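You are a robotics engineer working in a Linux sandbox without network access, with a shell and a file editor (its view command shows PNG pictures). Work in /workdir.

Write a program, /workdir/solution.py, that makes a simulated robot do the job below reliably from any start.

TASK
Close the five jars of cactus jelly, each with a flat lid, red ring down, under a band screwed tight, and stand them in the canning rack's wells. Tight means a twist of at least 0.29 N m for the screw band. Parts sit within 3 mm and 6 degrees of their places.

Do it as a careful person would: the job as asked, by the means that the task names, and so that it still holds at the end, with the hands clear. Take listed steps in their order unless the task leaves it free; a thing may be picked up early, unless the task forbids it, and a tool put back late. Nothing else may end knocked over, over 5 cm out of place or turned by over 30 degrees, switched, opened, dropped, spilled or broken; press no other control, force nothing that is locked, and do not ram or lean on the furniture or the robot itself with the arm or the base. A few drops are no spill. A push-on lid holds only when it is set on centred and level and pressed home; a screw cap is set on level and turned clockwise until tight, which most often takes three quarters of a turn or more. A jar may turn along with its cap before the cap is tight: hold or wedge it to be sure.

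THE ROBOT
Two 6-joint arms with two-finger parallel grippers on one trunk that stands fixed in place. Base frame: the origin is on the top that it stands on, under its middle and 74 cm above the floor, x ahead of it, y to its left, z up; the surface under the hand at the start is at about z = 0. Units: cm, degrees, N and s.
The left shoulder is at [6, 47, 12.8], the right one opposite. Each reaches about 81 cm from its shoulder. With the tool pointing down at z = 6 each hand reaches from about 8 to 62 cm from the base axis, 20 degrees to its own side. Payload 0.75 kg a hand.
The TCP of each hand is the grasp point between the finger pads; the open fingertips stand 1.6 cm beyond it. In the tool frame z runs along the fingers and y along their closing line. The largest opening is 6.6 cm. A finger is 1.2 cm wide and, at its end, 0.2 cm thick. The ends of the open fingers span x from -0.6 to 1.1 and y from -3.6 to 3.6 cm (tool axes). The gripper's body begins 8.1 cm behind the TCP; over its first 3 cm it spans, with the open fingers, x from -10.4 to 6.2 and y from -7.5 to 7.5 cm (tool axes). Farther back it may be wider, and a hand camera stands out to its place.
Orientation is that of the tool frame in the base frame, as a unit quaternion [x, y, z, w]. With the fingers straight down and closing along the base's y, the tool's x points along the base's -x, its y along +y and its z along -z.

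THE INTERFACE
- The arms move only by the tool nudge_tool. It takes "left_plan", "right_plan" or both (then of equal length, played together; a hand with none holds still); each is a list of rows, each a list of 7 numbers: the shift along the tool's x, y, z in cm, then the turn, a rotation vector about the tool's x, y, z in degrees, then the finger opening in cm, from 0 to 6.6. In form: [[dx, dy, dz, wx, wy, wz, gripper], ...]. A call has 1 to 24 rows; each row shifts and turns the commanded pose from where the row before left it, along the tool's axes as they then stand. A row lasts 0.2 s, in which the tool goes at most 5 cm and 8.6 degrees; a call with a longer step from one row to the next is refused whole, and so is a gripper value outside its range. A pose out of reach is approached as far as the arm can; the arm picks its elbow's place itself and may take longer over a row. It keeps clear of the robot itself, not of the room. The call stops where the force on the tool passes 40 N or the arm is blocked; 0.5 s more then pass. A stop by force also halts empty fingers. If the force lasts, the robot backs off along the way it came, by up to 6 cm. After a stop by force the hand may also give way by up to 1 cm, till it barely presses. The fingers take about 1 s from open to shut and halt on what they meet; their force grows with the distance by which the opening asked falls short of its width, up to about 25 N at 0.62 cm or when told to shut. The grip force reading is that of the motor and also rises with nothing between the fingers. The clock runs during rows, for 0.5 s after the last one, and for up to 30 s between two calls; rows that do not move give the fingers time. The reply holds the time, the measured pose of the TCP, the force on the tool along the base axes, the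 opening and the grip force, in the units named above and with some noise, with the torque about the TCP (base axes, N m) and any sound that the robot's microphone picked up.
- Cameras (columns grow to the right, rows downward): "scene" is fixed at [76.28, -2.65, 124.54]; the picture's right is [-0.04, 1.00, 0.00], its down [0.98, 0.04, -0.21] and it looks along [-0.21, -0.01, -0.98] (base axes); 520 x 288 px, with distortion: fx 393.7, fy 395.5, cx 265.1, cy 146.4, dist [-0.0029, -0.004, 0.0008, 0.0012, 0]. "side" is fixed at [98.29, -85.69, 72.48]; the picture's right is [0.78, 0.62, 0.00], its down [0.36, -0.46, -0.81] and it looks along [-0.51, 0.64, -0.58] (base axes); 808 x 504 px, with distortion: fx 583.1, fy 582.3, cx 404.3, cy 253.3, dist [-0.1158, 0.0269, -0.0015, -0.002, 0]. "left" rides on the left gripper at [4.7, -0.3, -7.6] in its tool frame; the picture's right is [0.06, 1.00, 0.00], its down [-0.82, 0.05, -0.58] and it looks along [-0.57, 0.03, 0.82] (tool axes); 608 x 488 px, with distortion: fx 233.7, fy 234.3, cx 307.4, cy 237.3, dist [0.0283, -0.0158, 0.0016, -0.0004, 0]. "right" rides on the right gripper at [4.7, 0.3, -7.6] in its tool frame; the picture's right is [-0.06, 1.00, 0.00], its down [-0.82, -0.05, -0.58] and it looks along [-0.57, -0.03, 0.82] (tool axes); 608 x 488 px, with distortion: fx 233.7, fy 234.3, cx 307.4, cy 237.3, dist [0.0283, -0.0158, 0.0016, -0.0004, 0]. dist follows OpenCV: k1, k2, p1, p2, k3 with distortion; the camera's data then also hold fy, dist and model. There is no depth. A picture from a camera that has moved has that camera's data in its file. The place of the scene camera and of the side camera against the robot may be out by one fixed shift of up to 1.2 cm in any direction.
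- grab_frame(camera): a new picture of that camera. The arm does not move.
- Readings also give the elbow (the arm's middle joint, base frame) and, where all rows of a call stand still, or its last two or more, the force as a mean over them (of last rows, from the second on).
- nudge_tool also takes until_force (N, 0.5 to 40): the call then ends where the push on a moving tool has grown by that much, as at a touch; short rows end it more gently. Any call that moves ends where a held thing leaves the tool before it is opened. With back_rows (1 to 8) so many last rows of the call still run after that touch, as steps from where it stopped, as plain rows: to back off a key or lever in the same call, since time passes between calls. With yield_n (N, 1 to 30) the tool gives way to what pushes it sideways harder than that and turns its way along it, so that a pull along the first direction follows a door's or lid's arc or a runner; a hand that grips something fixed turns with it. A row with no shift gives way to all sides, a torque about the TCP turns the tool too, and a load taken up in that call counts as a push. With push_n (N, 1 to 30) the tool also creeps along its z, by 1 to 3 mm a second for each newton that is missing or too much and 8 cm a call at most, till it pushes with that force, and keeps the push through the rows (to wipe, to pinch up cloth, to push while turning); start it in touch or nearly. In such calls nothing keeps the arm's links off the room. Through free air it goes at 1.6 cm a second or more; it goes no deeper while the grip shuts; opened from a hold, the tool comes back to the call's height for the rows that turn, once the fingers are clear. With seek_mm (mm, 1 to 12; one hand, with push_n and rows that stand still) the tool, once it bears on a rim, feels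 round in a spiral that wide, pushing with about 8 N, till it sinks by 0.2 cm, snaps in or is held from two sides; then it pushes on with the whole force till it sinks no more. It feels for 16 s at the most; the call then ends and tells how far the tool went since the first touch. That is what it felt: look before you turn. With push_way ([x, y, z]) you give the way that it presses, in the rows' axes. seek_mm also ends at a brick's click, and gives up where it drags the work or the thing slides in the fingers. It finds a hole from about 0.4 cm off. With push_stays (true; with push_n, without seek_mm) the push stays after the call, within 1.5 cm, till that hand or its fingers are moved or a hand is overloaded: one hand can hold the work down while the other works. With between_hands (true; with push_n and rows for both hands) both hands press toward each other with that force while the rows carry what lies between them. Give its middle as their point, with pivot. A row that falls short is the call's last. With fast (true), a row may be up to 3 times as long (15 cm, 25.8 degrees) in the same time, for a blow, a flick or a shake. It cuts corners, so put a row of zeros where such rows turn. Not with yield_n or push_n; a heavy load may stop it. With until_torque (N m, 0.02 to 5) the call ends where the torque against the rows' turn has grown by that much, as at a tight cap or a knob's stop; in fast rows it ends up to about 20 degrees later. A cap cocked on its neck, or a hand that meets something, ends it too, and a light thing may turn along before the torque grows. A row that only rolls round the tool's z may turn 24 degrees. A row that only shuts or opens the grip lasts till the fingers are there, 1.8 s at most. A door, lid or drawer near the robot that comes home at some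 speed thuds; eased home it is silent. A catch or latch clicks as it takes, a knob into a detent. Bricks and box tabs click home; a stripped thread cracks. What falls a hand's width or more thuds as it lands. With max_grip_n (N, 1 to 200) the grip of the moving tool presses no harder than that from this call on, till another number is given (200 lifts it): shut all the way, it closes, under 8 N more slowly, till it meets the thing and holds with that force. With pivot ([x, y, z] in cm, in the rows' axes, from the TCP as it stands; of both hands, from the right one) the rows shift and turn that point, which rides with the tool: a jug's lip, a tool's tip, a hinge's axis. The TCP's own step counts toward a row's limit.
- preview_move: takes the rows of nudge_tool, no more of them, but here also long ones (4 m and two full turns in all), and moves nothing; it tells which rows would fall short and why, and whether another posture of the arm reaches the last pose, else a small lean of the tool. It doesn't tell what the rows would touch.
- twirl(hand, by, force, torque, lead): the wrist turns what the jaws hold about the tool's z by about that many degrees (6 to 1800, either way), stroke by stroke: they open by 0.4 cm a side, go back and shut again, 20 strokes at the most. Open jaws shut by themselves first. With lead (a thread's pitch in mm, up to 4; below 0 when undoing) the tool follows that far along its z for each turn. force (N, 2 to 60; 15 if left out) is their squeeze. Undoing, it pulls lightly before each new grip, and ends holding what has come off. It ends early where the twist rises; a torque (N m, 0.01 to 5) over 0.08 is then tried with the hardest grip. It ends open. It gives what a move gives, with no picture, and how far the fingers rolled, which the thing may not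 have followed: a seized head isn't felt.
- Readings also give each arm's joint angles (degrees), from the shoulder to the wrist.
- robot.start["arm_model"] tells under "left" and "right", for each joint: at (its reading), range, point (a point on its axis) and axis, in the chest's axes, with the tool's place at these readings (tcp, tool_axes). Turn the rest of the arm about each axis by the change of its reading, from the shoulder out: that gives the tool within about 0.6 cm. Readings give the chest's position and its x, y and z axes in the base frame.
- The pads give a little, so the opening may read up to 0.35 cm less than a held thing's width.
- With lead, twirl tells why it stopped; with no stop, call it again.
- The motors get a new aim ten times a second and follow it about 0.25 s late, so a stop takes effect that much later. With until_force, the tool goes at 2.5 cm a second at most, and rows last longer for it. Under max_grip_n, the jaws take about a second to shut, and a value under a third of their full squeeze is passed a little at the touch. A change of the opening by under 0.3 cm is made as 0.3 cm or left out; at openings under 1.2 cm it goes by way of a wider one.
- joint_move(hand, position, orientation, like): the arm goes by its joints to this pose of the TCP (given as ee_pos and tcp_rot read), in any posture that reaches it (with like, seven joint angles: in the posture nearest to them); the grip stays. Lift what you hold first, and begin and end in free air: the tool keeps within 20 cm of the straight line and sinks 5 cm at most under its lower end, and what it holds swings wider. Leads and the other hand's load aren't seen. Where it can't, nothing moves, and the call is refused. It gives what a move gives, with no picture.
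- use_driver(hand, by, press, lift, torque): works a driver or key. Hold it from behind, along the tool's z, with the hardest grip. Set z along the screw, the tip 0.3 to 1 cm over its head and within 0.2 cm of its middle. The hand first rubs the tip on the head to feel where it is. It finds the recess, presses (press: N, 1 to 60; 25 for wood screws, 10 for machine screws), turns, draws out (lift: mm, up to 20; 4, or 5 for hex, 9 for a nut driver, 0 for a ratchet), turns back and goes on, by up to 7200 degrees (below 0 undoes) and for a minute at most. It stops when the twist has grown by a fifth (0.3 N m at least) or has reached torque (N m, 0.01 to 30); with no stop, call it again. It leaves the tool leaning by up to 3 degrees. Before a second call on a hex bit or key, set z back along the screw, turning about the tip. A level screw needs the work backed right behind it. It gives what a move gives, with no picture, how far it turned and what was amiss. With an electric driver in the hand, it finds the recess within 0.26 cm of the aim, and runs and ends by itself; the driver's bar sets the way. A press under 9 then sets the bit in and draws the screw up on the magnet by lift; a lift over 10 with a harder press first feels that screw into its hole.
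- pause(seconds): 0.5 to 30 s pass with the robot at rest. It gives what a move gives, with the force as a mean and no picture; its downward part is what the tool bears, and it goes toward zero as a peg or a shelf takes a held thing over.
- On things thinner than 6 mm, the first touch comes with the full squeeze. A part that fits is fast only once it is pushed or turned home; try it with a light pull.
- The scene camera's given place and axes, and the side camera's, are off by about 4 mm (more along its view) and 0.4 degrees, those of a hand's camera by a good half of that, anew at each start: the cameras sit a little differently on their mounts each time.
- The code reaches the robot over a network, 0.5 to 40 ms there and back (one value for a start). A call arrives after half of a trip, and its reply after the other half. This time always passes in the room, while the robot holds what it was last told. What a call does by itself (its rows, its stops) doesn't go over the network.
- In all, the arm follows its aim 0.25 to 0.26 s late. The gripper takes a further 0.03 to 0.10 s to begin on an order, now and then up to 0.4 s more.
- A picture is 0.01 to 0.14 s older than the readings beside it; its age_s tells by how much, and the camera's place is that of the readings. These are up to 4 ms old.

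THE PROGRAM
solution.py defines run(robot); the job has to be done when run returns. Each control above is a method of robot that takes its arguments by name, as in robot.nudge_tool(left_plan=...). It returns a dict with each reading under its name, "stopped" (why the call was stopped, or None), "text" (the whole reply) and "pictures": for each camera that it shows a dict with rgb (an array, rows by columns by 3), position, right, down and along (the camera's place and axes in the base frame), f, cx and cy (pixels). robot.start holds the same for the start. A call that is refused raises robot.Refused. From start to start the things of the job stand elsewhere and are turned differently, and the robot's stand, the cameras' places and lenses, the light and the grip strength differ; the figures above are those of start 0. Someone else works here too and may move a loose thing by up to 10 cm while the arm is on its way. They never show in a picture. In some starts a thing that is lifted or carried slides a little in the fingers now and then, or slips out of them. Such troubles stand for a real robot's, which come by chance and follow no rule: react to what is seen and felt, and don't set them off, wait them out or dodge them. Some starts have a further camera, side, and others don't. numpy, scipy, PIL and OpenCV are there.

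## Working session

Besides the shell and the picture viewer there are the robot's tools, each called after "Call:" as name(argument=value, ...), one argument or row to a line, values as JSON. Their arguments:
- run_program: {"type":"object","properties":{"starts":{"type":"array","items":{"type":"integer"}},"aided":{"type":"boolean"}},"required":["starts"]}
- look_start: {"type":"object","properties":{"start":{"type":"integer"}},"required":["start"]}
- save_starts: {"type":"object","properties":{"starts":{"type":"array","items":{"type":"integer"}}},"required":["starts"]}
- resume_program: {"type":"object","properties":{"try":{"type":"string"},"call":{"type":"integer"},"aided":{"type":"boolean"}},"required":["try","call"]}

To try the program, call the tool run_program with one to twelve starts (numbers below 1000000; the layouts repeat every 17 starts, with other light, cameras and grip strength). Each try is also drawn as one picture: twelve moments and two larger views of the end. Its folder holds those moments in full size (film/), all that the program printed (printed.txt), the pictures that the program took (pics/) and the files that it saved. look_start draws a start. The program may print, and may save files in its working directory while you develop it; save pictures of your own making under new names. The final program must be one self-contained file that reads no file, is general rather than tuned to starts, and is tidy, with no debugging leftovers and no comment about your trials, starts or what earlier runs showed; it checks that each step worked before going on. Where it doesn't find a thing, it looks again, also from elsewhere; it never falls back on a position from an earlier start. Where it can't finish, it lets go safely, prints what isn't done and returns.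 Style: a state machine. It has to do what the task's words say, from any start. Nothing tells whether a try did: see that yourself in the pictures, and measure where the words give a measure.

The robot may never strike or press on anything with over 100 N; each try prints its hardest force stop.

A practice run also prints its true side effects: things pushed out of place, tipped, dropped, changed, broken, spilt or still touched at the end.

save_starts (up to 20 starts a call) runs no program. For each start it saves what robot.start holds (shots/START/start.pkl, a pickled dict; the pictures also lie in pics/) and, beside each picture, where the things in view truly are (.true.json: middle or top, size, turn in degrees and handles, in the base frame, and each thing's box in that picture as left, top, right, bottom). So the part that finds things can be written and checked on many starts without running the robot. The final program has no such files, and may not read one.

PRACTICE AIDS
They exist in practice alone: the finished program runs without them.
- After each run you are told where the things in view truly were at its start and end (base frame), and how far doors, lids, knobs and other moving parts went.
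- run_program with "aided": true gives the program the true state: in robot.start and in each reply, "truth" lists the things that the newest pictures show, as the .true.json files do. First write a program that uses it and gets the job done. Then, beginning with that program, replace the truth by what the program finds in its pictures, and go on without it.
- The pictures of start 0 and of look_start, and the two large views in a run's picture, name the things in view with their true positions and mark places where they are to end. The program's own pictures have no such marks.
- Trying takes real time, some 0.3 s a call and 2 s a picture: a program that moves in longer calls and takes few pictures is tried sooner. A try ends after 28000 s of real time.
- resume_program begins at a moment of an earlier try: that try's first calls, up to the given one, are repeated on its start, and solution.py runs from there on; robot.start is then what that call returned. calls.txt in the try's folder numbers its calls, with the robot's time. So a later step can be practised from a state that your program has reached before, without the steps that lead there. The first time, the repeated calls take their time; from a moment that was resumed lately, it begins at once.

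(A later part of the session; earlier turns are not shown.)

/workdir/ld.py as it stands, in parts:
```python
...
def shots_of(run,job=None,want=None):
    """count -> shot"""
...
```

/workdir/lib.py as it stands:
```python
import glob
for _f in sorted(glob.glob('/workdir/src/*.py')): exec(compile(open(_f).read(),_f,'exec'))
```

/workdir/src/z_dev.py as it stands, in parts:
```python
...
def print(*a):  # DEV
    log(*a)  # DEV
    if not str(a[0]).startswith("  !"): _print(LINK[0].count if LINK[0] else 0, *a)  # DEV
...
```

```bash
cd /workdir && sed -n 900,1110p src/f_job.py
```

```text
        """Measures the rack from where the hand will come to this well; if it has been moved, finds it again."""
        room, free = self.room, [k for k in range(WELLS) if k not in self.stowed]
        for distance, pitch, yaw in ((19, 35, 0), (22, 40, 15), (16, 45, -15)):
            shot = arm.view(wells_of(room.rack)[well], distance, pitch, yaw=yaw + self.change)
            for jar in (self.work, *self.stowed.values()):
                shot.hide_ahead(jar.outline(), 3)
            wells = wells_in(shot, room.rack, free)
            if well in wells or len(wells) > 2:
                break
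        else:
            self.move_rack(find_rack(arm.view(at_height(room.rack.origin, WELL_HEIGHT), 30, 20), room.rack, 11.0))
            raise Trouble("the well is not where it was")
        before = wells_of(room.rack)[well]  # DEV
        self.move_rack(rack_through({k: ring.centre for k, ring in wells.items()},
                                    [ring.quality * (2 if k == well else 1) for k, ring in wells.items()], room.rack))
        log("well", well, wells_of(room.rack)[well], "moved", wells_of(room.rack)[well] - before, well in wells and wells[well].centre - wells_of(room.rack)[well], {k: round(float(w.quality), 2) for k, w in wells.items()})  # DEV

    def move_rack(self, rack):
        self.room.rack = rack
        for well, jar in self.stowed.items():
            jar.centre = self.jar_in(well).centre

    def stow(self, arm, well, pitch):
        """The jar hides its ring from the camera, so the hand feels whether it goes in, and tries beside if not."""
        ring, foot = wells_of(self.room.rack)[well], arm.held.foot
        with arm.unladen():
            grip = self.best_grip(arm, [self.jar_in(well)], lambda jar: root_grips(arm.facing(ring), pitch), [self.room.rack])[1]
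        arm.travel(foot, ring + 2.0 * UP, levelled(grip.r, arm.held))
        for ahead, aside in ((0.1, 0), (0.6, 0), (-0.35, 0), (0.1, 0.55), (0.1, -0.55), (1.1, 0)):
            beside = ahead * grip.ahead + aside * cross(UP, grip.ahead)
            arm.put(foot, ring + beside + 0.8 * UP, step=0.5, exact=0.07)
            arm.put(foot, ring + beside - 1.5 * UP, step=0.3, learn=False)
            log("probe", beside, "foot", arm.carried.foot - ring, "F", arm.read("contact_force"), arm.width)  # DEV
            if arm.carried.foot[2] < ring[2] - 0.7:
                break
            if arm.carried.foot[2] > ring[2] + 0.5:
                raise Trouble("something is in the way above the ring")
            arm.shift(2.3 * UP, step=0.5, learn=False)
        else:
            raise Trouble("the jar does not go into its ring")
        spot = at_height(ring + beside + np.clip(arm.carried.foot - ring - beside, -0.2, 0.2), RACK_FLOOR)
        arm.put(foot, spot - 0.2 * UP, step=0.3, learn=False)
        log("down", arm.carried.foot - spot, "F", arm.read("contact_force"))  # DEV
        self.leave(arm, spot)
        return self.inspect_closed_jar

    def inspect_closed_jar(self):
        """Sees where the closed jar stands. Once it is in its well, looks over the station for the next."""
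        band = self.top_of_work(self.busy)[0]
        if band.lean > 6:
            raise Trouble("the closed jar stands askew")
        self.work.centre = band.centre - (CLOSED_HEIGHT - JAR_HEIGHT) * UP
        stands_in = next((well for well in range(WELLS) if apart(band.centre, self.jar_in(well).centre) < 1.0
                          and abs(band.centre[2] - self.jar_in(well).centre[2]) < 0.5), None)
        well, arm, pitch = self.next_move(Part("closed jar", band.centre), stands_in)
        if well != stands_in:
            return partial(self.take_closed_jar, well, arm, pitch)
        self.stowed[well] = self.room.learn(self.jar_in(well))
        self.work, self.tried, self.setbacks = None, [], 0
        if len(self.stowed) < WELLS:
            self.notice(self.busy.view(self.station, 26, 20), ("lid", "band"))
        return self.next_step

    # ------------------------------------------------------------ troubles, and the end

    def recover(self, trouble):
        print("Trouble:", trouble)
        self.troubles, self.setbacks = self.troubles + 1, self.setbacks + 1
        if HALT: return None  # DEV
        if self.troubles > MOST_TROUBLES + 3 or self.setbacks > MOST_SETBACKS + 3:
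            for arm in self.arms:
                arm.release()
            return self.report
        return self.regroup

    def regroup(self):
        """Gets the hands clear, finds out what they still hold, and picks the job up from there."""
        for arm in self.arms:
            if arm.held and not arm.gripping:
                if arm.held.kind not in ("lid", "band") and self.work:
                    self.place_work(arm.carried.middle, lost=True)
                arm.held, arm.load = None, 0.0
            arm.withdraw()
        given_up = self.troubles > MOST_TROUBLES or self.setbacks > MOST_SETBACKS
        for arm in self.arms:
            if arm.held and arm.held.kind not in ("lid", "band"):
                self.work = self.work or Work(arm.carried.centre)
                arm.load = JAR_WEIGHT
                return partial(self.bring_jar, arm, self.setbacks > 2)
        if self.left.held and (given_up or self.setbacks > 3):
            return self.put_aside
        if given_up:
            return self.finish
        if self.station is None:
            return self.survey
        return self.next_step if self.work and (self.work.lost or self.work.tight) else self.take_stock

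    def take_stock(self):
        if self.work:
            self.work.top = self.top_of_work(self.make_way_for(self.left))[0].kind
        for arm in self.arms:
            self.search(arm)
        return self.next_step

    def finish(self):
        if self.left.held:
            self.put_aside()
        for arm in (self.busy, *self.arms):
            arm.park()
        return self.report

    def report(self):
        undone = WELLS - len(self.stowed)
        print(f"Not done: {undone} of the jars do not stand closed in the rack." if undone else "All jars stand closed in the rack.")
        if self.slack_bands:
            print(f"Not done: {self.slack_bands} of the bands did not reach the twist that counts as tight.")


class Stroke:
    """Turns a band by friction: the open fingertips press on its flange while the wrist rolls."""

    POINT, OPENING, DEPTH = np.array([0.2, 0.0, TIP_Z]), 6.25, 0.0
    FIRST, LAST, LIGHT, FIRM = -162.0, 160.0, 18.0, 28.0

    def __init__(self, arm, band, loose, free_twists):
        self.arm, self.centre, self.yaw = arm, band.centre, arm.facing(band.centre)
        self.loose, self.free_twists = loose, free_twists
        self.roll, self.force, self.lopsided = self.FIRST, 0.0, 0.0
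        self.shift, self.tilt, self.miss = np.zeros((3, 3))

    @property
    def free_twist(self):
        return np.median(self.free_twists or 0.15)

    def command(self, roll, force):
        arm, r = self.arm, to_matrix(self.tilt) @ attitude(self.yaw, 0.0, roll)
        near = arm.q + np.eye(6)[5] * (self.roll - roll) * np.sign(arm.model.axes[5, 2])
        q = arm.model.solve(self.centre + self.shift - r @ self.POINT, r, near, self.POINT)[0]
        return q + arm.lead(q, np.array([0, 1, 1, 0, 0, 0]) * min(force / 4, 1), force)

    def step(self, by, force):
        """Rolls on, then trims the pose by what is felt. Gives the twist against the roll."""
        arm, count = self.arm, max(2, int(abs(by) / 8) + 1)
        commands = [self.command(self.roll + by * k / count, self.force + (force - self.force) * k / count) for k in range(1, count + 1)]
        arm.send(commands + commands[-1:] * 3)
        self.roll, self.force = self.roll + by, force
        (p, r), torque = arm.pose, arm.read("ft_torque")
        self.miss, self.lopsided = p + r @ self.POINT - self.centre, torque @ r[:, 0]
        self.tilt += 0.3 * r[:, 0] * self.lopsided
        self.shift = np.r_[self.shift[:2] - 0.3 * self.miss[:2], self.miss[2]]
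        log("  roll %4d %2d" % (self.roll, force), "e", self.miss, "F", arm.read("contact_force"), "T", torque @ r, "w %.2f" % arm.width, angles(self))  # DEV
        return -float(torque @ r[:, 2])

    def press(self):
        arm, r = self.arm, attitude(self.yaw, 0.0, self.FIRST)
        arm.travel(self.POINT, self.centre + 3 * UP, r, exact=0.15)
        band = locate(arm.look(), "band", self.centre, UP, 1.0, 0.5, 3.0)
        log("band", band.centre - self.centre, band.quality)  # DEV
        if not seen_well(band):
            raise Trouble("the band is not where it was")
        self.centre = band.centre
        arm.fingers(self.OPENING)
        arm.put(self.POINT, self.centre + 0.6 * UP, step=0.8, exact=0.06)
        arm.put(self.POINT, self.centre - self.DEPTH * UP, step=0.2, learn=False)
        self.step(0, 8.0)
        self.step(0, self.LIGHT)

    def lift(self):
        self.step(0, 0.0)
        self.arm.put(self.POINT, self.centre + 3 * UP, attitude(self.yaw, 0.0, self.roll), step=1.0)

    def turn(self):
        """Gives the twist that the band has taken. Where it gets stiff, the hand goes on in short steps and presses harder."""
        stiff = []
        while self.roll < self.LAST and size(self.miss[:2]) < 0.65 and len(stiff) < 10:
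            twist = self.step(min(10 if stiff else 30, self.LAST - self.roll), self.FIRM if stiff else self.LIGHT)
            if self.loose and self.roll < self.FIRST + 130:
                self.free_twists.append(twist)
            else:
                stiff = [*stiff, twist - self.free_twist] if twist > self.free_twist + 0.12 else []
            if len(stiff) > 3 and np.median(stiff[-4:]) > TIGHT + 0.05:
                break
        self.lift()
        log("twists", np.array(stiff), self.free_twist)  # DEV
        return np.median(stiff[-4:]) if len(stiff) > 3 else 0.0


class WedgedStroke(Stroke):
    """The fingertips press on the lid, inside the flange, and are spread against the flange's edge."""

    POINT, OPENING, DEPTH = PAD, 4.6, 0.2

    def turn(self):
        twists = []
        for count in range(10):
            self.step(3, self.FIRM)
            if count and abs(self.lopsided) < 0.35:
                self.arm.fingers(6.0)
                while len(twists) < 14 and self.arm.width < 5.3 and size(self.miss[:2]) < 0.65 and np.sum(np.array(twists) > TIGHT + 0.03) < 4:
                    twists.append(self.step(6, self.FIRM) - self.free_twist)
                self.arm.fingers(self.OPENING)
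                break
        self.lift()
        log("twists wedged", np.array(twists), self.free_twist)  # DEV
        return sorted([0.0, 0.0, *twists])[-2]


def run(robot):
    job = Job(robot)
    job.run(job.survey)
```

```bash
cd /workdir && cat src/c_arm.py | sed -n 1,250p
```

```text
# ---------------------------------------------------------------- the arms

OPEN = 6.6
JOINTS = [0, 1, 3, 4, 5, 6]
BACKLASH = np.array([0.25, 0.2, 0.56, 0.1, 0.16, 0.33])
SOFTNESS = np.array([0.23, 0.23, 0.25, 0.0, 0.0, 0.0])  # degrees per N m
# How far off the readings may be: joint zeros (degrees), the arm's foot, the tool's place (cm) and its turn.
ERROR_SPREAD = np.array([1.5, 0.6, 0.6, 3.0, 3.0, 3.0, 1.0, 0.4, 0.5, 0.3, 0.3, 0.3, 0.4, 0.4, 0.4])


# The hand's bulk in the tool frame: rail, mount, camera and wrist, and one finger counted from its pad.
PALM = np.vstack([box((-2.5, 2.5), (-7.5, 7.5), (-8.1, -11.1)), box((-10.4, -6.0), (-2.2, 2.2), (-8.0, -12.0)),
                  box((3.2, 6.2), (-1.8, 1.8), (-7.6, -11.0)), box((-2.5, 2.5), (-2.5, 2.5), (-11.1, -22.5))])
FINGER = np.vstack([box((-2.0, 2.35), (0.75, 4.3), (-5.6, -8.0)), *(
    np.linspace(tip, root, 8) for tip, root in (([TIP_BACK, TIP_THICK, TIP_Z], [2.3, 3.3, -5.4]), ([TIP_BACK, 0, TIP_Z], [2.3, 0.7, -5.4]),
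                                               ([TIP_FRONT, 0, TIP_Z], [-2.3, 0.6, -4.4]), ([TIP_FRONT, TIP_THICK, TIP_Z], [-2.3, 2.6, -5.4])))])
# The links' undersides, from their joints: toward the next joint, along the joint's axis, and up.
UPPER_ARM = np.vstack([box((12.0, 30.0), (-2.2, 2.2), (-1.4, -1.4), 1.2), box((28.3, 28.3), (-4.7, 4.7), (-7.6, -1.4), 1.2)]) @ turn(EY, 11.3)
FOREARM = np.vstack([box((0.0, 6.0), (-5.1, 5.1), (-1.7, -1.7), 1.5), box((7.5, 30.0), (-2.4, 2.4), (-2.2, -2.2), 1.6)])
BERTH, LOW_BERTH = 2.0, 1.4  # the room that the arms like to keep round them, and what will do to keep a jar low
LEAST_BEND = 32.0  # a straighter elbow is hard to steer


class Link:
    """The robot and its newest readings."""

    def __init__(self, robot):
        self.robot, self.reading = robot, robot.start
        self.count = 0  # DEV
        self.truth = robot.start.get("truth")  # DEV

    def call(self, name, **arguments):
        self.count += 1  # DEV
        try:
            reply = getattr(self.robot, name)(**arguments)
        except self.robot.Refused as refusal:
            raise Trouble(f"the robot refused a call ({refusal})") from refusal
        if "left_ee_pos" in reply:
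            self.reading = reply
        self.truth = reply.get("truth") or self.truth  # DEV
        return reply


class Linkage:
    """An arm's kinematics, and the errors of its readings as far as its camera has shown them."""

    def __init__(self, start, hand):
        model, chest, origin = start["arm_model"][hand], np.array(start["chest axes"]).T, start["chest position"]
        self.zero, self.limits = np.array(model["at"])[JOINTS], np.array(model["range"])[JOINTS]
        self.points = np.array(model["point"])[JOINTS] @ chest.T + origin
        self.axes = unit(np.array(model["axis"])[JOINTS] @ chest.T)
        u, _, v = np.linalg.svd(chest @ np.array(model["tool_axes"]).T)
        self.tool = chest @ model["tcp"] + origin, u @ v
        self.error = np.zeros(len(ERROR_SPREAD))
        self.sightings = []

    def chain(self, q):
        """The tool's pose as it is read at these angles, and each joint's place and axis."""
        rotation, shift, points, axes = np.eye(3), np.zeros(3), [], []
        for point, axis, angle in zip(self.points, self.axes, q - self.zero):
            points.append(rotation @ point + shift)
            axes.append(rotation @ axis)
            joint = turn(axis, angle)
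            rotation, shift = rotation @ joint, shift + rotation @ (point - joint @ point)
        return rotation @ self.tool[0] + shift, rotation @ self.tool[1], np.array(points), np.array(axes)

    def true_chain(self, q):
        p, r, points, axes = self.chain(q + self.error[:6])
        foot, shift, twist = self.error[6:].reshape(3, 3)
        return p + foot + r @ shift, r @ to_matrix(twist), points + foot, axes

    @staticmethod
    def jacobian(point, points, axes):
        return np.vstack([cross(axes, point - points).T * RADIAN, axes.T])

    def angles(self, reading, hand):
        """The joint angles, refined by the finer readings of the tool and the elbow."""
        rough = np.array(reading[hand + "_joint angles"])[JOINTS]
        p, r, points, axes = self.chain(rough)
        elbow = self.jacobian(points[2], points, axes)[:3] * [1, 1, 0, 0, 0, 0]
        seen = Rotation.from_quat(reading[hand + "_tcp_rot"]).as_matrix()
        misfit = np.r_[reading[hand + "_ee_pos"] - p, to_vector(seen @ r.T), reading[hand + "_elbow"] - points[2]]
        weight = 1 / np.repeat([0.01, 0.04, 0.015, 0.04, 0.04], 3)
        rows = np.vstack([self.jacobian(p, points, axes), elbow, np.eye(6)]) * weight[:, None]
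        return rough + np.linalg.lstsq(rows, np.r_[misfit, np.zeros(6)] * weight, rcond=None)[0]

    def solve(self, p, r, q, point=np.zeros(3)):
        """Angles near q for a true pose, and the miss. Where wrist or elbow get straight, it turns round the tool's point."""
        q, goal = np.array(q, float), p + r @ point
        weight = np.array([120, 120, 120, 5, 5, 0.5])
        for _ in range(40):
            at, axes_now, points, axes = self.true_chain(q)
            at = at + axes_now @ point
            misfit = np.r_[goal - at, to_vector(r @ axes_now.T)]
            calm = np.eye(6)[3] * max(np.cos(q[4] * RADIAN), 0) ** 16 / 6
            bend = np.eye(6)[2] * 4.0 * (q[2] < LEAST_BEND)
            rows = np.vstack([self.jacobian(at, points, axes) * weight[:, None], calm, bend, 0.02 * np.eye(6)])
            step = np.linalg.lstsq(rows, np.r_[misfit * weight, -calm @ q, bend @ (LEAST_BEND - q), np.zeros(6)], rcond=None)[0]
            q = np.clip(q + step / max(1, np.abs(step).max() / 15), *(self.limits + [3, -3]).T)
            if np.abs(step).max() < 0.005:
                break
        return q, size(misfit * [1, 1, 1, 0.1, 0.1, 0.02])

    def calibrate(self):
        """Finds the errors under which all sightings of each part agree, with level tops at their places as far as known."""
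        known = dict(sighting[1:3] for sighting in self.sightings)
        keys, count, places = list(known), len(self.error), {}
        expected, spread = np.concatenate(list(known.values())), np.tile([0.5, 0.5, 0.1], len(keys))
        given = ~np.isnan(expected)
        for slack in (10.0, 4.0, 2.0, 2.0, 2.0):
            chains = {q: self.true_chain(np.array(q)) for q in {sighting[0] for sighting in self.sightings}}
            basis, rows, misfits = np.eye(count + 3 * len(keys)), [], []
            for q, key, _, eye, centre, normal in self.sightings:
                p, r, points, axes = chains[q]
                at, up, sight, column = p + r @ centre, r @ normal, r @ (centre - eye), count + 3 * keys.index(key)
                row, weight = np.zeros((5, len(basis))), np.eye(5) / 0.05
                row[:3, :count] = np.c_[self.jacobian(at, points, axes)[:3], np.eye(3), r, cross(r.T, at - p).T * RADIAN]
                row[3:, :count] = np.c_[cross(axes, up).T, np.zeros((3, 6)), cross(r.T, up).T][:2] * RADIAN
                row[:3, column:column + 3] = -np.eye(3)
                far = max(size(sight), 15)
                weight[:3, :3] = np.vstack([spokes(unit(sight), 4)[:2] / (0.0025 * far), unit(sight) / (0.0007 * far ** 2)])
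                rows.append(weight @ row)
                misfits.append(weight @ np.r_[places.setdefault(key, at) - at, -up[:2]])
            rows = np.vstack([*rows, (basis[count:] / spread[:, None])[given]])
            misfits = np.concatenate([*misfits, ((expected - np.concatenate([places[key] for key in keys])) / spread)[given]])
            weighted, prior = rows.T / (1 + (misfits / slack) ** 2), basis[:count] / ERROR_SPREAD[:, None]
            step = np.linalg.solve(weighted @ rows + prior.T @ prior, weighted @ misfits - prior.T @ (self.error / ERROR_SPREAD))
            self.error = self.error + step[:count]
            places = {key: places[key] + shift for key, shift in zip(keys, step[count:].reshape(-1, 3))}
        self.fitness = np.median(np.abs(misfits[:5 * len(self.sightings)].reshape(-1, 5)), 0)  # DEV
        return places


class Arm:
    """Moves one hand by true poses, making up for the joints' friction, and takes its pictures."""
    slipped = False  # DEV

    def __init__(self, link, hand, room):
        self.link, self.hand, self.room, self.model = link, hand, room, Linkage(link.robot.start, hand)
        self.shoulder, self.opening, self.load, self.held = self.model.points[1], OPEN, 0.0, None
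        self.known, self.camera_errors = (None, None), []
        self.astray = self.slipped = False
        self.restart()

    def read(self, name):
        return np.array(self.link.reading[f"{self.hand}_{name}"])

    @property
    def q(self):
        if self.known[0] is not self.link.reading:
            self.known = self.link.reading, self.model.angles(self.link.reading, self.hand)
        return self.known[1]

    @property
    def pose(self):
        return self.model.true_chain(self.q)[:2]

    @property
    def width(self):
        return float(self.read("gripper_width"))

    @property
    def carried(self):
        return self.held.moved(*self.pose)

    @property
    def gripping(self):
        return not self.slipped and self.width > max(self.opening + 0.08, 0.3)

    def touches(self, part):
        """Whether both fingers bear on a part that is given in the tool frame."""
        face = np.vstack([np.linspace([x, 0, TIP_Z], [1.9 * x - 0.5, 0.16, 0], 4) for x in (TIP_FRONT, 0.4, TIP_BACK)])
        return all(-1.3 < part.distance((face + EY * self.width / 2) * [1, side, 1]).min() < 0.35 for side in (1, -1))

    def hold(self, part, load=0.0):
        p, r = self.pose
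        self.held, self.load, self.slipped = part.moved(-r.T @ p, r.T), load, False

    @contextmanager
    def unladen(self):
        """For plans that are to leave what is held out of account."""
        held, self.held = self.held, None
        try:
            yield
        finally:
            self.held = held

    def restart(self):
        """After a stop the robot's command is where the tool stands."""
        self.command, self.bias, self.aim, self.anchor = self.model.chain(self.q)[:2], np.zeros(6), self.pose, PAD

    def facing(self, p):
        return bearing(np.asarray(p) - self.shoulder)

    def play(self, rows, **options):
        for first in range(0, len(rows), 24):
            plan = [[float(v) for v in row] for row in rows[first:first + 24]]
            reply = self.link.call("nudge_tool", **{self.hand + "_plan": plan}, **options)
            self.astray = self.astray or any("out of reach" in name for name in reply)
            if any("out of reach" in name for name in reply): print("  !", self.link.count, [v for k, v in reply.items() if "reach" in k])  # DEV
            if reply["stopped"]: print("  ! stop", self.link.count, [l for l in reply["text"].split("\n") if l.startswith(self.hand + "_") and l[len(self.hand) + 1] in "ecg" or ":" not in l[:22]], len(plan))  # DEV
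            if reply["stopped"]:
                self.slipped = self.slipped or "left the tool" in reply["stopped"]
                self.restart()
                raise Trouble(reply["stopped"].split(";")[0])

    def send(self, commands):
        """Commands one set of joint angles after the other."""
        rows = []
        for command in commands:
            (p0, r0), (p, r) = self.command, self.model.chain(command)[:2]
            spin = to_vector(r0.T @ r)
            n = int(max(1, np.ceil(size(p - p0) / 4.9), np.ceil(size(spin) / 8.5)))
            rows += [[*((r0 @ to_matrix(spin * i / n)).T @ (p - p0) / n), *(spin / n), self.opening] for i in range(n)]
            self.command = p, r
        self.play(rows)

    def lead(self, q, way, push=0.0):
        """How far the joints' command has to be ahead for them to move this way and push down with this force."""
        p, r, points, axes = self.model.chain(q)
        levers = [self.model.jacobian(at, points, axes)[2] / RADIAN / 100 for at in (p, points[2], points[4], p - 10 * r[:, 2])]
        torque = levers[0] * (self.load - push)
        burden = np.eye(6)[1] * (sum(levers[1:]) + 0.12 * torque)
        sag = 1.25 * burden + 0.9 * np.eye(6)[1] + SOFTNESS * torque * [1, 0.35, 1, 1, 1, 1]
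        return self.bias + sag + way * (BACKLASH + 0.5 * np.abs(burden))

    def track(self, path, learn=True):
        """Follows joint angles; each joint is led by its backlash, in the way that it is moving."""
        path = np.vstack([self.q, path])
        ways = np.clip(np.diff(path, axis=0) * (len(path) - 1) / 0.06, -1, 1)
        commands = [q + self.lead(q, way) for q, way in zip(path, np.vstack([ways[0], ways]))]
        self.send(commands[int(len(ways) == 1):])
        if learn:
            miss = path[-1] - self.q
            self.bias = np.clip(self.bias + (abs(ways[-1]) > 0.9) * np.where(abs(miss) > 0.25, 0.8, 0.5) * miss, -2.5, 2.5)

    def line(self, q, point, at, r, step, spin_step=6.0):
        """The postures that take a point of the tool from where it is in a posture straight to a place."""
        p0, r0 = self.model.true_chain(q)[:2]
        spin, first, path = to_vector(r0.T @ r), p0 + r0 @ point, []
        n = int(max(1, np.ceil(size(at - first) / step), np.ceil(size(spin) / spin_step)))
        for share in np.arange(1, n + 1) / n:
            axes = r0 @ to_matrix(spin * share)
            q, miss = self.model.solve(first + share * (at - first) - axes @ point, axes, q, point)
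            if miss > (1.2 if share == 1 else 2.0):
                raise Trouble(f"the {self.hand} hand does not reach {at.round()}")
            path.append(q)
        return path
```

```bash
cd /workdir && cat src/c_arm.py | sed -n 250,490p; cat src/z_dev.py; cat seg.sh; cat dv.sh
```

```text
        return path

    def put(self, point, at, r=None, step=2.0, spin_step=6.0, exact=None, learn=True):
        """Takes a point of the tool straight to a place, and to within exact cm if that is given."""
        r = self.aim[1] if r is None else r
        self.track(self.line(self.q, point, at, r, step, spin_step), learn)
        self.aim, self.anchor = (at - r @ point, r), point
        if exact:
            self.settle(point, exact)

    def room_along(self, point, poses, spare):
        """The least room and ease on straight lines from here through these places and attitudes."""
        path = [self.q]
        try:
            for at, r in poses:
                path += self.line(path[-1], point, at, r, 2.5, 8.0)
        except Trouble:
            return -np.inf
        return min(min(self.room_at(q, spare), self.ease(q)) for q in path[1:])

    def shift(self, by, **options):
        self.put(self.anchor, self.aim[0] + self.aim[1] @ self.anchor + by, **options)

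    def settle(self, point, exact):
        """Trims the pose with as few joints as will do, since each joint that moves lands a little off."""
        weight, before = 1 / np.repeat([0.03, 0.4], 3), np.inf
        for _ in range(5):
            p, r, points, axes = self.model.true_chain(self.q)
            goal_p, goal_r = self.model.true_chain(self.model.solve(*self.aim, self.q, point)[0])[:2]
            misfit = np.r_[goal_p + goal_r @ point - p - r @ point, to_vector(goal_r @ r.T)]
            if size(misfit[:3]) < exact and size(misfit[3:]) < 1 or size(misfit[:3]) > max(0.3, 0.85 * before):
                return
            before, choices = size(misfit[:3]), []
            for base, shoulder, elbow, roll in itertools.product((0, 1), repeat=4):
                rows = self.model.jacobian(p + r @ point, points, axes) * weight[:, None] * [base, shoulder, elbow, 1, 1, roll]
                step = np.linalg.solve(rows.T @ rows + 0.3 * np.eye(6), rows.T @ (misfit * weight))
                cost = size(rows @ step - misfit * weight) ** 2 + size(0.08 * rows) ** 2 + 0.3 * step @ step
                choices.append((cost, step))
            self.track([self.q + min(choices, key=lambda choice: choice[0])[1]])

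    def posture(self, point, at, r, near=None):
        """Joint angles, with elbow and wrist both bent, that put a point of the tool at a place; None if there are none."""
        if near is None:
            base = self.model.zero[0] + self.model.axes[0, 2] * (self.facing(at) - self.facing(self.model.tool[0]))
            near = [base, 10, 80, 0, max(90 - angle_between(r[:, 2], -UP), 45), 0]
        q, miss = self.model.solve(at - r @ point, r, near, point)
        return q if miss < 0.25 and q[4] > 8 else None

    @staticmethod
    def ease(q):
        """How far a posture is from a straight elbow, a straight wrist and the end of the roll, on the scale of room."""
        return min(0.1 * (q[2] - 28), 0.13 * (q[4] - 6), 0.1 * (169 - abs(q[5])))

    def bulk(self, q):
        """Points that fill the arm's links, the hand and what it holds."""
        p, r, points, axes = self.model.true_chain(q)
        finger, elbow = FINGER + [0, self.opening / 2, 0], points[2] + (self.shoulder - points[1]) / 2
        tool = np.vstack([PALM, finger, finger * [1, -1, 1], *([self.held.outline()] if self.held else [])])
        links = [start + shape @ np.array([unit(end - start), axes[1], cross(unit(end - start), axes[1])])
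                 for start, end, shape in ((self.shoulder, elbow, UPPER_ARM), (elbow, points[4], FOREARM))]
        return np.vstack([p + tool @ r.T, *links])

    def room_at(self, q, spare=()):
        if q is None:
            return -np.inf
        points, mount = self.bulk(q), Part("arm's foot", self.shoulder + 4 * UP)
        return min(self.room.distance(points, spare), mount.distance(points[:len(PALM)]).min())

    def raised(self, q, level):
        """The posture lifted till the hand is above a level, and drawn in as far as keeps the elbow bent and off the card."""
        (p, r), rise = self.model.true_chain(q)[:2], level - self.bulk(q)[:-len(UPPER_ARM) - len(FOREARM), 2].min()
        wanted, options = min(self.room.card_distance(self.bulk(q)) - 0.1, BERTH), [(-np.inf, q)]
        for pull in (0.0, 0.3, 0.6, 1.0) if rise > 0 else ():
            lifted = self.posture(np.zeros(3), p + rise * (UP - pull * heading(self.facing(p))), r, q)
            if lifted is not None:
                options.append((min(self.room.card_distance(self.bulk(lifted)), wanted), lifted))
                if options[-1][0] == wanted:
                    break
        return max(options, key=lambda option: option[0])[1]

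    def stages(self, q0, q1, step):
        """Into how many steps of this length the move between two postures falls."""
        (p0, r0), (p1, r1) = self.model.true_chain(q0)[:2], self.model.true_chain(q1)[:2]
        spin = max(size(to_vector(r0.T @ r1)), np.abs(q1 - q0).max())
        return int(np.ceil(max(size(p1 - p0) / step, spin / (1.8 * step))))

    def between(self, a, b):
        return np.linspace(a, b, self.stages(a, b, 2.5) + 1)

    def detour(self, start, goal, spare):
        """A level way round what stands between two postures, nearer to the shoulder or farther out; None if there is none."""
        least, ways = min(LOW_BERTH, self.room_at(start, spare), self.room_at(goal, spare)) - 0.05, [(0.0, [start])]
        for q in np.linspace(start, goal, int(self.stages(start, goal, 9.0)) + 2)[1:]:
            (p, r), reached = self.model.true_chain(q)[:2], []
            stops = [goal] if np.allclose(q, goal) else [
                self.posture(PAD, p + r @ PAD - pull * heading(self.facing(p)), turn(UP, off) @ r, q)
                for pull, off in itertools.product(range(-9, 25, 3), (0, 22, -22))]
            for stop in stops:
                if stop is not None and self.ease(stop) > 0.3 and self.room_at(stop, spare) > least:
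                    options = sorted(((cost + size(stop - way[-1]) ** 2, way) for cost, way in ways), key=lambda option: option[0])
                    free = ((cost, [*way, stop]) for cost, way in options[:6]
                            if all(self.room_at(on, spare) > least for on in self.between(way[-1], stop)[1:-1]))
                    reached += itertools.islice(free, 1)
            ways = reached
            if not ways:
                return None
        return ways[0][1]

    def route(self, start, goal, spare):
        """The lowest way between two postures that has room, as the postures at its corners. Glass goes round rather than over."""
        routes = []
        for level, around in [(0.0, False), (4.0, False), (6.2, False), *[(6.2, True)] * bool(self.load),
                              *((level, False) for level in (9.0, 12.2, 13.2, 17.0, 22.0, 29.0))]:
            ends = [self.raised(start, level), self.raised(goal, level)]
            corners = [start, *(around and self.detour(*ends, spare) or ends), goal]
            gaps = np.array([self.room_at(q, spare) for a, b in zip(corners, corners[1:]) for q in self.between(a, b)])
            steps = 0.3 * np.arange(len(gaps)) - 0.3
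            wanted = np.minimum(LOW_BERTH - 0.1 if self.load else BERTH, np.minimum(gaps[0] + steps, gaps[-1] + steps[::-1]) - 0.1 * around)
            routes.append((np.min(gaps - wanted), corners))
            if routes[-1][0] >= 0:
                break
        spare_room, corners = max(routes, key=lambda route: route[0])
        if self.load: log("route", level, around, len(corners), "%.2f" % spare_room)  # DEV
        if spare_room < 0: print("  ! tight route", self.hand, round(spare_room, 2))  # DEV
        if spare_room < -BERTH:
            raise Trouble(f"there is no free way for the {self.hand} arm")
        return corners

    def travel(self, point, at, r, spare=(), exact=None):
        """Takes a point of the tool to a place, round what is in the way, starting and stopping gently."""
        goal = self.posture(point, at, r)
        if goal is None:
            raise Trouble(f"the {self.hand} hand does not reach {at.round()}")
        if self.astray:
            self.astray = False
            self.link.call("joint_move", hand=self.hand, position=self.read("ee_pos").tolist(),
                           orientation=self.read("tcp_rot").tolist(), like=self.read("joint angles").tolist())
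            self.restart()
        corners = self.route(self.q, goal, spare)
        for a, b in zip(corners, corners[1:]):
            count = self.stages(a, b, 2.0 if self.load else 3.5)
            stops = np.linspace(a, b, int(np.ceil(count / 19)) + 1)
            for first, last in zip(stops, stops[1:]):
                speeds = np.r_[0.3, 0.7, np.ones(int(np.ceil(count / (len(stops) - 1))) - 1), 0.6, 0.25]
                self.track(first + np.outer(np.cumsum(speeds) / speeds.sum(), last - first))
        self.aim, self.anchor = (at - r @ point, r), point
        if exact:
            self.settle(point, exact)

    def try_view(self, place, distance, pitch, roll=0.0, yaw=0.0, study_fingers=False):
        """A picture of a place from this distance; the hand leans and turns otherwise where it must."""
        aside = np.copysign(0.5 * distance + 1.5, -self.held.centre[1] - 1) if self.held else 0.0
        point = np.array([4.7 - 0.14 * distance, aside, 0.99 * distance - 7.6])
        for off, more in itertools.product((0, 20, -20), (0, 7, 14, -7, 21, 28, -14, 35, 42, -21)):
            r = attitude(self.facing(place) + yaw + off, pitch + more, roll)
            if self.room_at(self.posture(point, place, r)) > 0.5 * BERTH:
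                self.travel(point, place, r)
                shot = self.look(study_fingers)
                if self.held:
                    shot.hide(self.carried.outline(), 4)
                return shot

    def view(self, place, *pose, **options):
        shot = self.try_view(place, *pose, **options)
        if not shot:
            raise Trouble(f"the {self.hand} camera gets no view of {place.round()}")
        return shot

    def park(self):
        """Draws the hand back above the arm's own side of the top."""
        at = at_height(self.shoulder, 24.0) + 30.0 * EX
        if size(self.pose[0] - at) > 5:
            self.travel(PAD, at, attitude(0.0, 15.0))

    def fingers(self, *openings, force=200.0):
        self.opening = openings[-1]
        self.play([[0, 0, 0, 0, 0, 0, opening] for opening in openings], max_grip_n=force)
        return self.width

    def open(self):
        """The gripper leaves out small changes, so from a light grip it opens by way of a narrower aim."""
        for detour, force in (([], 200.0), ([OPEN - 0.5], 4.0), ([OPEN - 0.5], 200.0)):
            if self.opening < OPEN or self.width < OPEN - 0.06 or self.read("finger_force") > 2.5:
                self.fingers(*detour, OPEN, force=force)

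    def let_go(self, opening=OPEN):
        self.held, self.load = None, 0.0
        if opening < OPEN:
            self.fingers(opening)
        else:
            self.open()

    def withdraw(self):
        """Lifts the hand off whatever it was at."""
        p, r = self.aim = self.pose
        if not self.held:
            self.let_go(OPEN if self.opening > 3 else 2.6)
        if p[2] < 15 or self.room_at(self.q) < 1:
            ways = [[(p + r @ WAIST + 4.5 * UP, turn(r[:, 1], -more) @ r)] for more in (0, 5, 10)]
            way = max(ways, key=lambda way: min(self.room_along(WAIST, way, [self.room.rack, *self.room.parts]), 0.8))
            with suppress(Trouble):
                self.put(WAIST, *way[0], step=0.7, learn=False)

    def release(self):
        """The last resort: what is held is lowered till it touches, and let go."""
        with suppress(Trouble):
            if self.held:
                down = 2.0 * self.pose[1][2]
                self.play([[*-down, 0, 0, 0, self.opening]] * int(self.pose[0][2] / 2), until_force=15.0)
        with suppress(Trouble):
            self.let_go(OPEN if self.opening > 3 else 2.6)
            self.play([[0, 0, -2.0, 0, 0, 0, self.opening]] * 3)

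    def look(self, study_fingers=False):
        """A picture of the hand camera, placed in the true frame."""
        shot = Shot(self.link.call("grab_frame", camera=self.hand)["pictures"][self.hand])
        p, r = self.model.chain(self.q)[:2]
        shot.move(-r.T @ p, r.T)
        shot.q = self.q
        if study_fingers:
            self.camera_errors.append(camera_error(shot, *finger_edges(self.width), (14, 9, 5, 3, 2)))
        best = sorted(self.camera_errors, key=lambda error: -error[2])[:5]
        shot.origin = shot.origin + (np.median([error[0] for error in best], 0) if best else 0)
        shot.hide_fingers(np.zeros(3), np.eye(3), self.width)
        shot.tool = np.zeros(3), np.eye(3)
        self.place(shot)
        keep(self, shot)  # DEV
        return shot

    def place(self, shot):
        """Puts a shot where the newest calibration has it."""
        (p0, r0), (p, r) = shot.tool, self.model.true_chain(shot.q)[:2]
        shot.move(p - r @ r0.T @ p0, r @ r0.T)
        shot.tool = p, r

    def note(self, shot, key, place, seen):
        p, r = shot.tool
        self.model.sightings.append((tuple(shot.q), key, place, (shot.origin - p) @ r, (seen.centre - p) @ r, seen.normal @ r))
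import pickle, time, glob as _glob  # DEV
np.set_printoptions(precision=2, suppress=True, linewidth=200)  # DEV
RESUME, STOP, T0, LINK, SHOTS = None, None, time.time(), [None], []  # DEV
NAMES = {"lid": "flat lid", "band": "screw band", "jar": "jelly jar", "closed jar": "screw band", "lying jar": "jelly jar", "lying closed jar": "jelly jar"}  # DEV
def log(*a):  # DEV
    with open("log.txt", "a") as f: _print(LINK[0].count if LINK[0] else 0, *a, file=f)  # DEV
import builtins; _print = builtins.print  # DEV
def print(*a):  # DEV
    log(*a)  # DEV
    if not str(a[0]).startswith("  !"): _print(LINK[0].count if LINK[0] else 0, *a)  # DEV
def keep(arm, shot):  # DEV
    SHOTS.append((arm.link.count, arm.hand, shot.origin, shot.axes, shot.tool, shot.q, arm.width, shot.focal, shot.middle, shot.dist, arm.held and (arm.held.kind, arm.held.centre, arm.held.normal)))  # DEV
    pickle.dump(SHOTS, open("shots.pkl", "wb"))  # DEV
def nearest_true(link, name, at):  # DEV
    return min([t for t in link.truth or [] if t["name"] == name], key=lambda t: size(np.array(t["centre"]) - at), default=None)  # DEV
def tell(job, tag, part, fresh=False):  # DEV
    text = ""  # DEV
    if fresh and job.link.truth: job.link.call("grab_frame", camera="scene")  # DEV
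    mid = part.centre - part.normal * {"lid": 0.18, "band": 0.83, "jar": 4.8, "lying jar": 4.8, "lying closed jar": 5.22, "closed jar": 0.83}[part.kind]  # DEV
    t = nearest_true(job.link, NAMES[part.kind], mid)  # DEV
    if t: text = "| true %s d %s tilt %s" % (t["centre"], mid - t["centre"], t["tilt"])  # DEV
    log(tag, part.kind, part.centre, "lean %.1f q %.2f %.2f" % (part.lean, part.quality, part.shown), text)  # DEV
def angles(stroke):  # DEV
    link = stroke.arm.link  # DEV
    if not link.truth or not WATCH: return ""  # DEV
    link.call("grab_frame", camera="side" if "side" in WATCH else "scene")  # DEV
    j, b = nearest_true(link, "jelly jar", stroke.centre), nearest_true(link, "screw band", stroke.centre)  # DEV
    return "jar %s %s band %s %s" % (j["centre"], j["yaw"], b["centre"], b["yaw"])  # DEV
WATCH = ""  # DEV
def checkpoint(job, state):  # DEV
    LINK[0] = job.link  # DEV
    name = getattr(state, "func", state).__name__  # DEV
    log("==", name, "t %.0f real %.0f" % (job.link.reading["t"], time.time() - T0))  # DEV
    robot, reading = job.link.robot, job.link.reading  # DEV
    plays = [a.__dict__.pop("play", None) for a in (job.left, job.right)]  # DEV
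    job.link.robot, job.link.reading = None, {k: v for k, v in reading.items() if k != "pictures"}  # DEV
    known = [a.known for a in (job.left, job.right)]  # DEV
    job.left.known = job.right.known = (None, None)  # DEV
    pickle.dump((job, state), open("state_%d.pkl" % job.link.count, "wb"))  # DEV
    job.link.robot, job.link.reading = robot, reading  # DEV
    for a, play in zip((job.left, job.right), plays): a.__dict__.update({"play": play} if play else {})  # DEV
    if STOP and STOP(job, name): raise SystemExit  # DEV
def dev_run(robot):  # DEV
    if not RESUME: return run(robot)  # DEV
    job, state = pickle.load(open(sorted(_glob.glob("/workdir/runs/%s*/state_%d.pkl" % RESUME))[0], "rb"))  # DEV
    job.link.robot, job.link.truth = robot, robot.start.get("truth")  # DEV
    if EDIT: state = EDIT(job) or state  # DEV
    job.run(state)  # DEV
EDIT, HALT, PROBES = None, False, None  # DEV
def trace(job, arm, kind):  # DEV
    inner = arm.play  # DEV
    def play(rows, **options):  # DEV
        inner(rows, **options)  # DEV
        F, (p, r) = arm.read("contact_force"), arm.pose  # DEV
        job.link.call("grab_frame", camera=arm.hand)  # DEV
        t = nearest_true(job.link, NAMES[kind], p)  # DEV
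        log("   ~ corner", p + r @ HEEL, "F", F, "w", arm.width, arm.read("finger_force"), "rows", len(rows), t and (t["centre"], t["tilt"]), [u["centre"] for u in job.link.truth if "rack" in u["name"]])  # DEV
    arm.play = play  # DEV
#!/bin/bash
# seg.sh run from to [width]
awk -v a=$2 -v b=$3 '$1>=a && $1<=b' /workdir/runs/$1/log.txt | grep -v "  roll " | cut -c1-${4:-170}
#!/bin/bash
# dv.sh [resume-run call] [STOP] [extra code] : writes the development stub
cat > /workdir/solution.py <<EOT
import sys; sys.path.insert(0,'/workdir')
import lib
from lib import *
lib.RESUME=$([ -n "$1" ] && [ "$1" != - ] && echo "('$1',$2)" || echo None)
lib.STOP=${3:-None}
$(printf "%b" "$4")
def run(robot):
    try: lib.dev_run(robot)
    except SystemExit: pass
EOT
cd /workdir && python -c "import runpy; runpy.run_path(\"solution.py\"); print(\"stub ok\")"
```

```bash
cd /workdir && ./seg.sh 093_start208 1150 1260 210 | head -70; cat t55.py | head -30
```

```text
1151 band [-0.18  0.2  -0.13] 0.6702702702702703
1171 twists [0.3  0.46 0.51 0.57] 0.11023380873602093
1171 Band 5 has taken a twist of 0.48 N m.
1171 == inspect_station t 1776 real 2643
1174 work shows band off 0.07 rise 0.42 lean 1.0
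1174 top band [38.91 10.69 11.12] lean 1.0 q 0.69 1.00 | true [39.3, 10.8, 10.2] d [-0.37 -0.12  0.09] tilt 0
1174 == inspect_closed_jar t 1779 real 2647
1176 work shows band off 0.01 rise 0.44 lean 1.7
1176 top band [38.92 10.68 11.14] lean 1.7 q 0.65 1.00 | true [39.3, 10.8, 10.2] d [-0.35 -0.13  0.11] tilt 0
1176 plan [('0.57', 2, 'l', 44)]
1176 == take_closed_jar t 1781 real 2652
1178 well 2 [39.61 -8.78  3.65] moved [-0.01  0.    0.  ] [ 0.    0.   -0.03] {2: 0.61}
1181 closed [-0.11  0.09  0.07] q 0.64 0.98
1184 closed [-0.07  0.07 -0.01] q 0.61 0.54
1191 at [-0.03  0.03 -0.08] [ 0.  -0.9  3.1]
1193 == stow t 1805 real 2677
1193   ! little room left 0.53
1193 route 12.2 False 4 0.30
1200 probe [ 0.02 -0.1   0.  ] foot [ 0.68 -1.26  1.42] F [1.2 1.1 6.8] 6.17
1200 Trouble: something is in the way above the ring
1200 == regroup t 1823 real 2722
1201 == bring_jar t 1826 real 2729
1201 route 12.2 False 4 0.30
1203   ! stop 1203 ['left_ee_pos: [41.87, -13.56, 17.27]', 'left_contact_force: [-8.0, 12.3, -7.6]', 'left_gripper_width: 6.17', 'left_elbow: [21.2, 25.0, 27.6]', "left joints allow a turn about the tool's z of
1203 Trouble: stopped in row 5 (left hand): the force on the tool passed its limit at 40 N (the readings are from after the stop)
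1203 == regroup t 1832 real 2744
1204 == bring_jar t 1834 real 2749
1204 route 6.2 True 9 0.09
1220 Trouble: the closed jar has stayed in the fingers
1220 == regroup t 1861 real 2808
1221 == bring_jar t 1863 real 2813
1221 route 0.0 False 4 1.83
1233 Trouble: the closed jar has stayed in the fingers
1233 == regroup t 1878 real 2849
1234 == bring_jar t 1880 real 2854
1234 route 0.0 False 4 1.80
1248 Trouble: the closed jar has stayed in the fingers
1248 == regroup t 1897 real 2891
1249 == bring_jar t 1900 real 2895
1249 route 0.0 False 4 1.70
from ld import *
import sys
ims=[]
for spec in sys.argv[3:]:
    run,calls=spec.split(':'); S=shots_of(run)
    if '-' in calls: a,b=map(int,calls.split('-')); cs=[c for c in S if a<=c<=b]
    else: cs=[int(c) for c in calls.split(',')]
    for c in cs:
        sh=S[c]; im=canvas(sh)
        if sh.held: draw(sh,sh.held.kind,sh.held.moved(*sh.tool),im)
        im[sh.clear==0]=(im[sh.clear==0]*0.7).astype(np.uint8)
        z=float(sys.argv[2]); im=cv2.resize(im,None,fx=z,fy=z,interpolation=cv2.INTER_AREA)
        cv2.putText(im,run[-8:]+':%d'%c,(3,14),0,0.5,(0,255,0),1); ims.append(im)
sheet(ims,int(sys.argv[1]))
```

```bash
cd /workdir && cat ld.py; ls runs/093_start208 | grep -v state_ ; ls runs/093_start208/film; python - <<'E'
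from ld import *
S=shots_of('093_start208')
print([c for c in S if 1170<c<1300])
E
grep -n "plan\|probe\|little room\|down \|route" runs/093_start208/log.txt | head -60 | cut -c1-150
```

```text
from lib import *; import builtins; print=builtins.print
import glob,json,os
def folder(run): return '/workdir/runs/'+run if os.path.isdir('/workdir/runs/'+run) else sorted(glob.glob('/workdir/runs/%s*'%run))[0]
def job_of(run,call=None):
    d=folder(run); calls=sorted(int(f.split('_')[-1][:-4]) for f in glob.glob(d+'/state_*.pkl'))
    return pickle.load(open(d+'/state_%d.pkl'%(calls[-1] if call is None else call),'rb'))[0]
def shots_of(run,job=None,want=None):
    """count -> shot"""
    d=folder(run); out={}
    pics=[f for f in sorted(glob.glob(d+'/pics/*.png'),key=lambda f:int(os.path.basename(f).split('_')[0])) if not os.path.basename(f).startswith('000_')]
    grabs=[int(l.split()[0]) for l in open(d+'/calls.txt') if 'grab_frame' in l][-len(pics):]
    by=dict(zip(grabs,pics))
    for count,hand,origin,axes,tool,q,width,focal,middle,dist,held in pickle.load(open(d+'/shots.pkl','rb')):
        if count not in by or want and not want(count,held): continue
        f=by[count]; assert hand in f,(f,hand)
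        sh=Shot(dict(rgb=cv2.imread(f)[...,::-1],position=origin,right=axes[0],down=axes[1],along=axes[2],f=focal[0],fy=focal[1],cx=middle[0],cy=middle[1],dist=dist))
        sh.tool,sh.q,sh.hand,sh.width,sh.file=tool,q,hand,width,f; sh.held=held and Part(*held)
        sh.hide_fingers(*tool,width)
        if job: getattr(job,hand).place(sh)
        out[count]=sh
    return out
def canvas(sh,zoom=1): return cv2.resize(np.ascontiguousarray(sh.image[...,::-1]).astype(np.uint8),None,fx=zoom,fy=zoom,interpolation=cv2.INTER_CUBIC)
def dots(im,sh,pts,zoom=1,col=(0,255,0)):
    for p in (sh.project(pts)+.5)*zoom-.5:
        if np.abs(p).max()<5000: cv2.circle(im,(int(p[0]*16),int(p[1]*16)),20,col,-1,8,4)
def sheet(ims,cols,name='w/a.png'):
    H=max(i.shape[0] for i in ims);W=max(i.shape[1] for i in ims)
    out=np.zeros((H*((len(ims)+cols-1)//cols),W*cols,3),np.uint8)
    for k,i in enumerate(ims): out[k//cols*H:k//cols*H+i.shape[0],k%cols*W:k%cols*W+i.shape[1]]=i
    cv2.imwrite('/workdir/'+name,out)
calls.txt
film
film.png
log.txt
pics
printed.txt
shots.pkl
solution.py
00_0s.png
01_56s.png
02_115s.png
03_175s.png
04_274s.png
05_429s.png
06_707s.png
07_884s.png
08_1090s.png
09_1343s.png
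10_1654s.png
11_2027s.png
[1174, 1176, 1178, 1181, 1184]
39:126 route 6.2 False 4 0.45
120:255 plan [('0.18', 1, 'l', 44), ('0.18', 4, 'r', 44), ('0.18', 1, 'l', 44), ('0.21', 3, 'r', 32), ('0.18', 1, 'l', 44), ('0.30', 0, 'r', 44), ('0.
127:271 route 0.0 False 4 0.27
128:276 probe [ 0.06 -0.08  0.  ] foot [ 0.   -0.07 -1.4 ] F [-0.9  0.1 -2. ] 6.17
129:277 down [ 0.09 -0.03  0.1 ] F [0.5 0.5 2.1]
133:287 plan [('0.18', 4, 'r', 44), ('0.18', 1, 'l', 44), ('0.21', 3, 'r', 32), ('0.18', 1, 'l', 44), ('0.31', 0, 'r', 44), ('0.21', 1, 'l', 44), ('0.
140:303 route 0.0 False 4 0.00
141:307 probe [0.08 0.06 0.  ] foot [-0.22 -0.05 -1.85] F [0.5 0.9 0.2] 6.23
142:308 down [-0.13  0.05 -0.03] F [1.6 2.6 4. ]
146:318 plan [('0.00', 4, 'r', 32), ('0.18', 1, 'l', 44), ('0.20', 3, 'r', 32), ('0.18', 1, 'l', 44), ('0.32', 0, 'r', 44), ('0.35', 2, 'l', 54), ('0.
155:337 route 6.2 True 9 1.25
233:478 plan [('0.18', 1, 'l', 44), ('0.20', 3, 'r', 32), ('0.18', 1, 'l', 44), ('0.32', 0, 'r', 44), ('0.35', 2, 'l', 54), ('0.41', 1, 'l', 32)]
240:495 route 0.0 False 4 0.33
241:500 probe [ 0.06 -0.08  0.  ] foot [ 0.04 -0.01 -1.39] F [ 0.1  0.3 -0.7] 6.15
242:501 down [0.06 0.08 0.16] F [-0.9  0.7  2.8]
246:511 plan [('0.21', 3, 'r', 32), ('0.18', 1, 'l', 44), ('0.31', 0, 'r', 44), ('0.20', 1, 'l', 44), ('0.54', 2, 'l', 44)]
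253:529 route 6.2 True 7 0.23
254:537 probe [0.09 0.05 0.  ] foot [ 0.05  0.2  -1.37] F [ 1.  -0.2 -0.6] 6.15
255:538 down [-0.03  0.07  0.03] F [2.1 0.2 0.8]
259:549 plan [('0.00', 3, 'r', 44), ('0.18', 1, 'l', 44), ('0.30', 0, 'r', 44), ('0.21', 1, 'l', 44), ('0.54', 2, 'l', 44)]
268:571 route 6.2 True 10 0.17
346:711 plan [('0.18', 1, 'l', 44), ('0.30', 0, 'r', 44), ('0.21', 1, 'l', 44), ('0.54', 2, 'l', 44)]
353:730 route 0.0 False 4 0.29
354:734 probe [ 0.06 -0.08  0.  ] foot [ 0.08 -0.11 -1.49] F [ 0.4  0.2 -1.2] 6.22
355:735 down [ 0.15 -0.16  0.27] F [ 0.7 -2.6  3.9]
359:745 plan [('0.31', 0, 'r', 44), ('0.20', 1, 'l', 44), ('0.54', 2, 'l', 44)]
366:766   ! little room right 1.07
367:766 route 0.0 False 4 0.00
368:774 probe [0.07 0.07 0.  ] foot [-0.18  0.05 -1.81] F [ 0.   0.4 -1. ] 6.19
369:775 down [-0.04  0.09  0.08] F [ 1.1 -0.5  2.6]
373:784 plan [('0.00', 0, 'r', 32), ('0.21', 1, 'l', 44), ('0.54', 2, 'l', 44)]
382:803 route 6.2 True 11 0.09
470:954 plan [('0.21', 1, 'l', 44), ('0.54', 2, 'l', 44)]
477:973 route 0.0 False 4 0.46
478:976 probe [ 0.09 -0.04  0.  ] foot [ 0.07 -0.   -1.5 ] F [-0.6  1.2 -0.9] 6.2
479:977 down [0.01 0.02 0.03] F [ 1.3 -0.2 -0.1]
483:987 plan [('0.00', 1, 'l', 32), ('0.57', 2, 'l', 44)]
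500:1014 route 0.0 False 4 7.98
511:1044 route 12.2 False 4 0.44
589:1176 plan [('0.57', 2, 'l', 44)]
596:1193   ! little room left 0.53
597:1193 route 12.2 False 4 0.30
598:1200 probe [ 0.02 -0.1   0.  ] foot [ 0.68 -1.26  1.42] F [1.2 1.1 6.8] 6.17
602:1201 route 12.2 False 4 0.30
607:1204 route 6.2 True 9 0.09
611:1221 route 0.0 False 4 1.83
615:1234 route 0.0 False 4 1.80
619:1249 route 0.0 False 4 1.70
623:1266 route 0.0 False 4 1.91
627:1277 route 0.0 False 4 1.89
631:1289 route 0.0 False 4 1.88
635:1301 route 0.0 False 4 1.77
639:1313 route 0.0 False 4 1.79
643:1325 route 0.0 False 4 1.61
```

```bash
cd /workdir && python - <<'E'
import cv2
a=cv2.imread('runs/093_start208/film/11_2027s.png'); print(a.shape)
E
python t55.py 2 1 093_start208:1178,1184
```

```text
(400, 640, 3)
```

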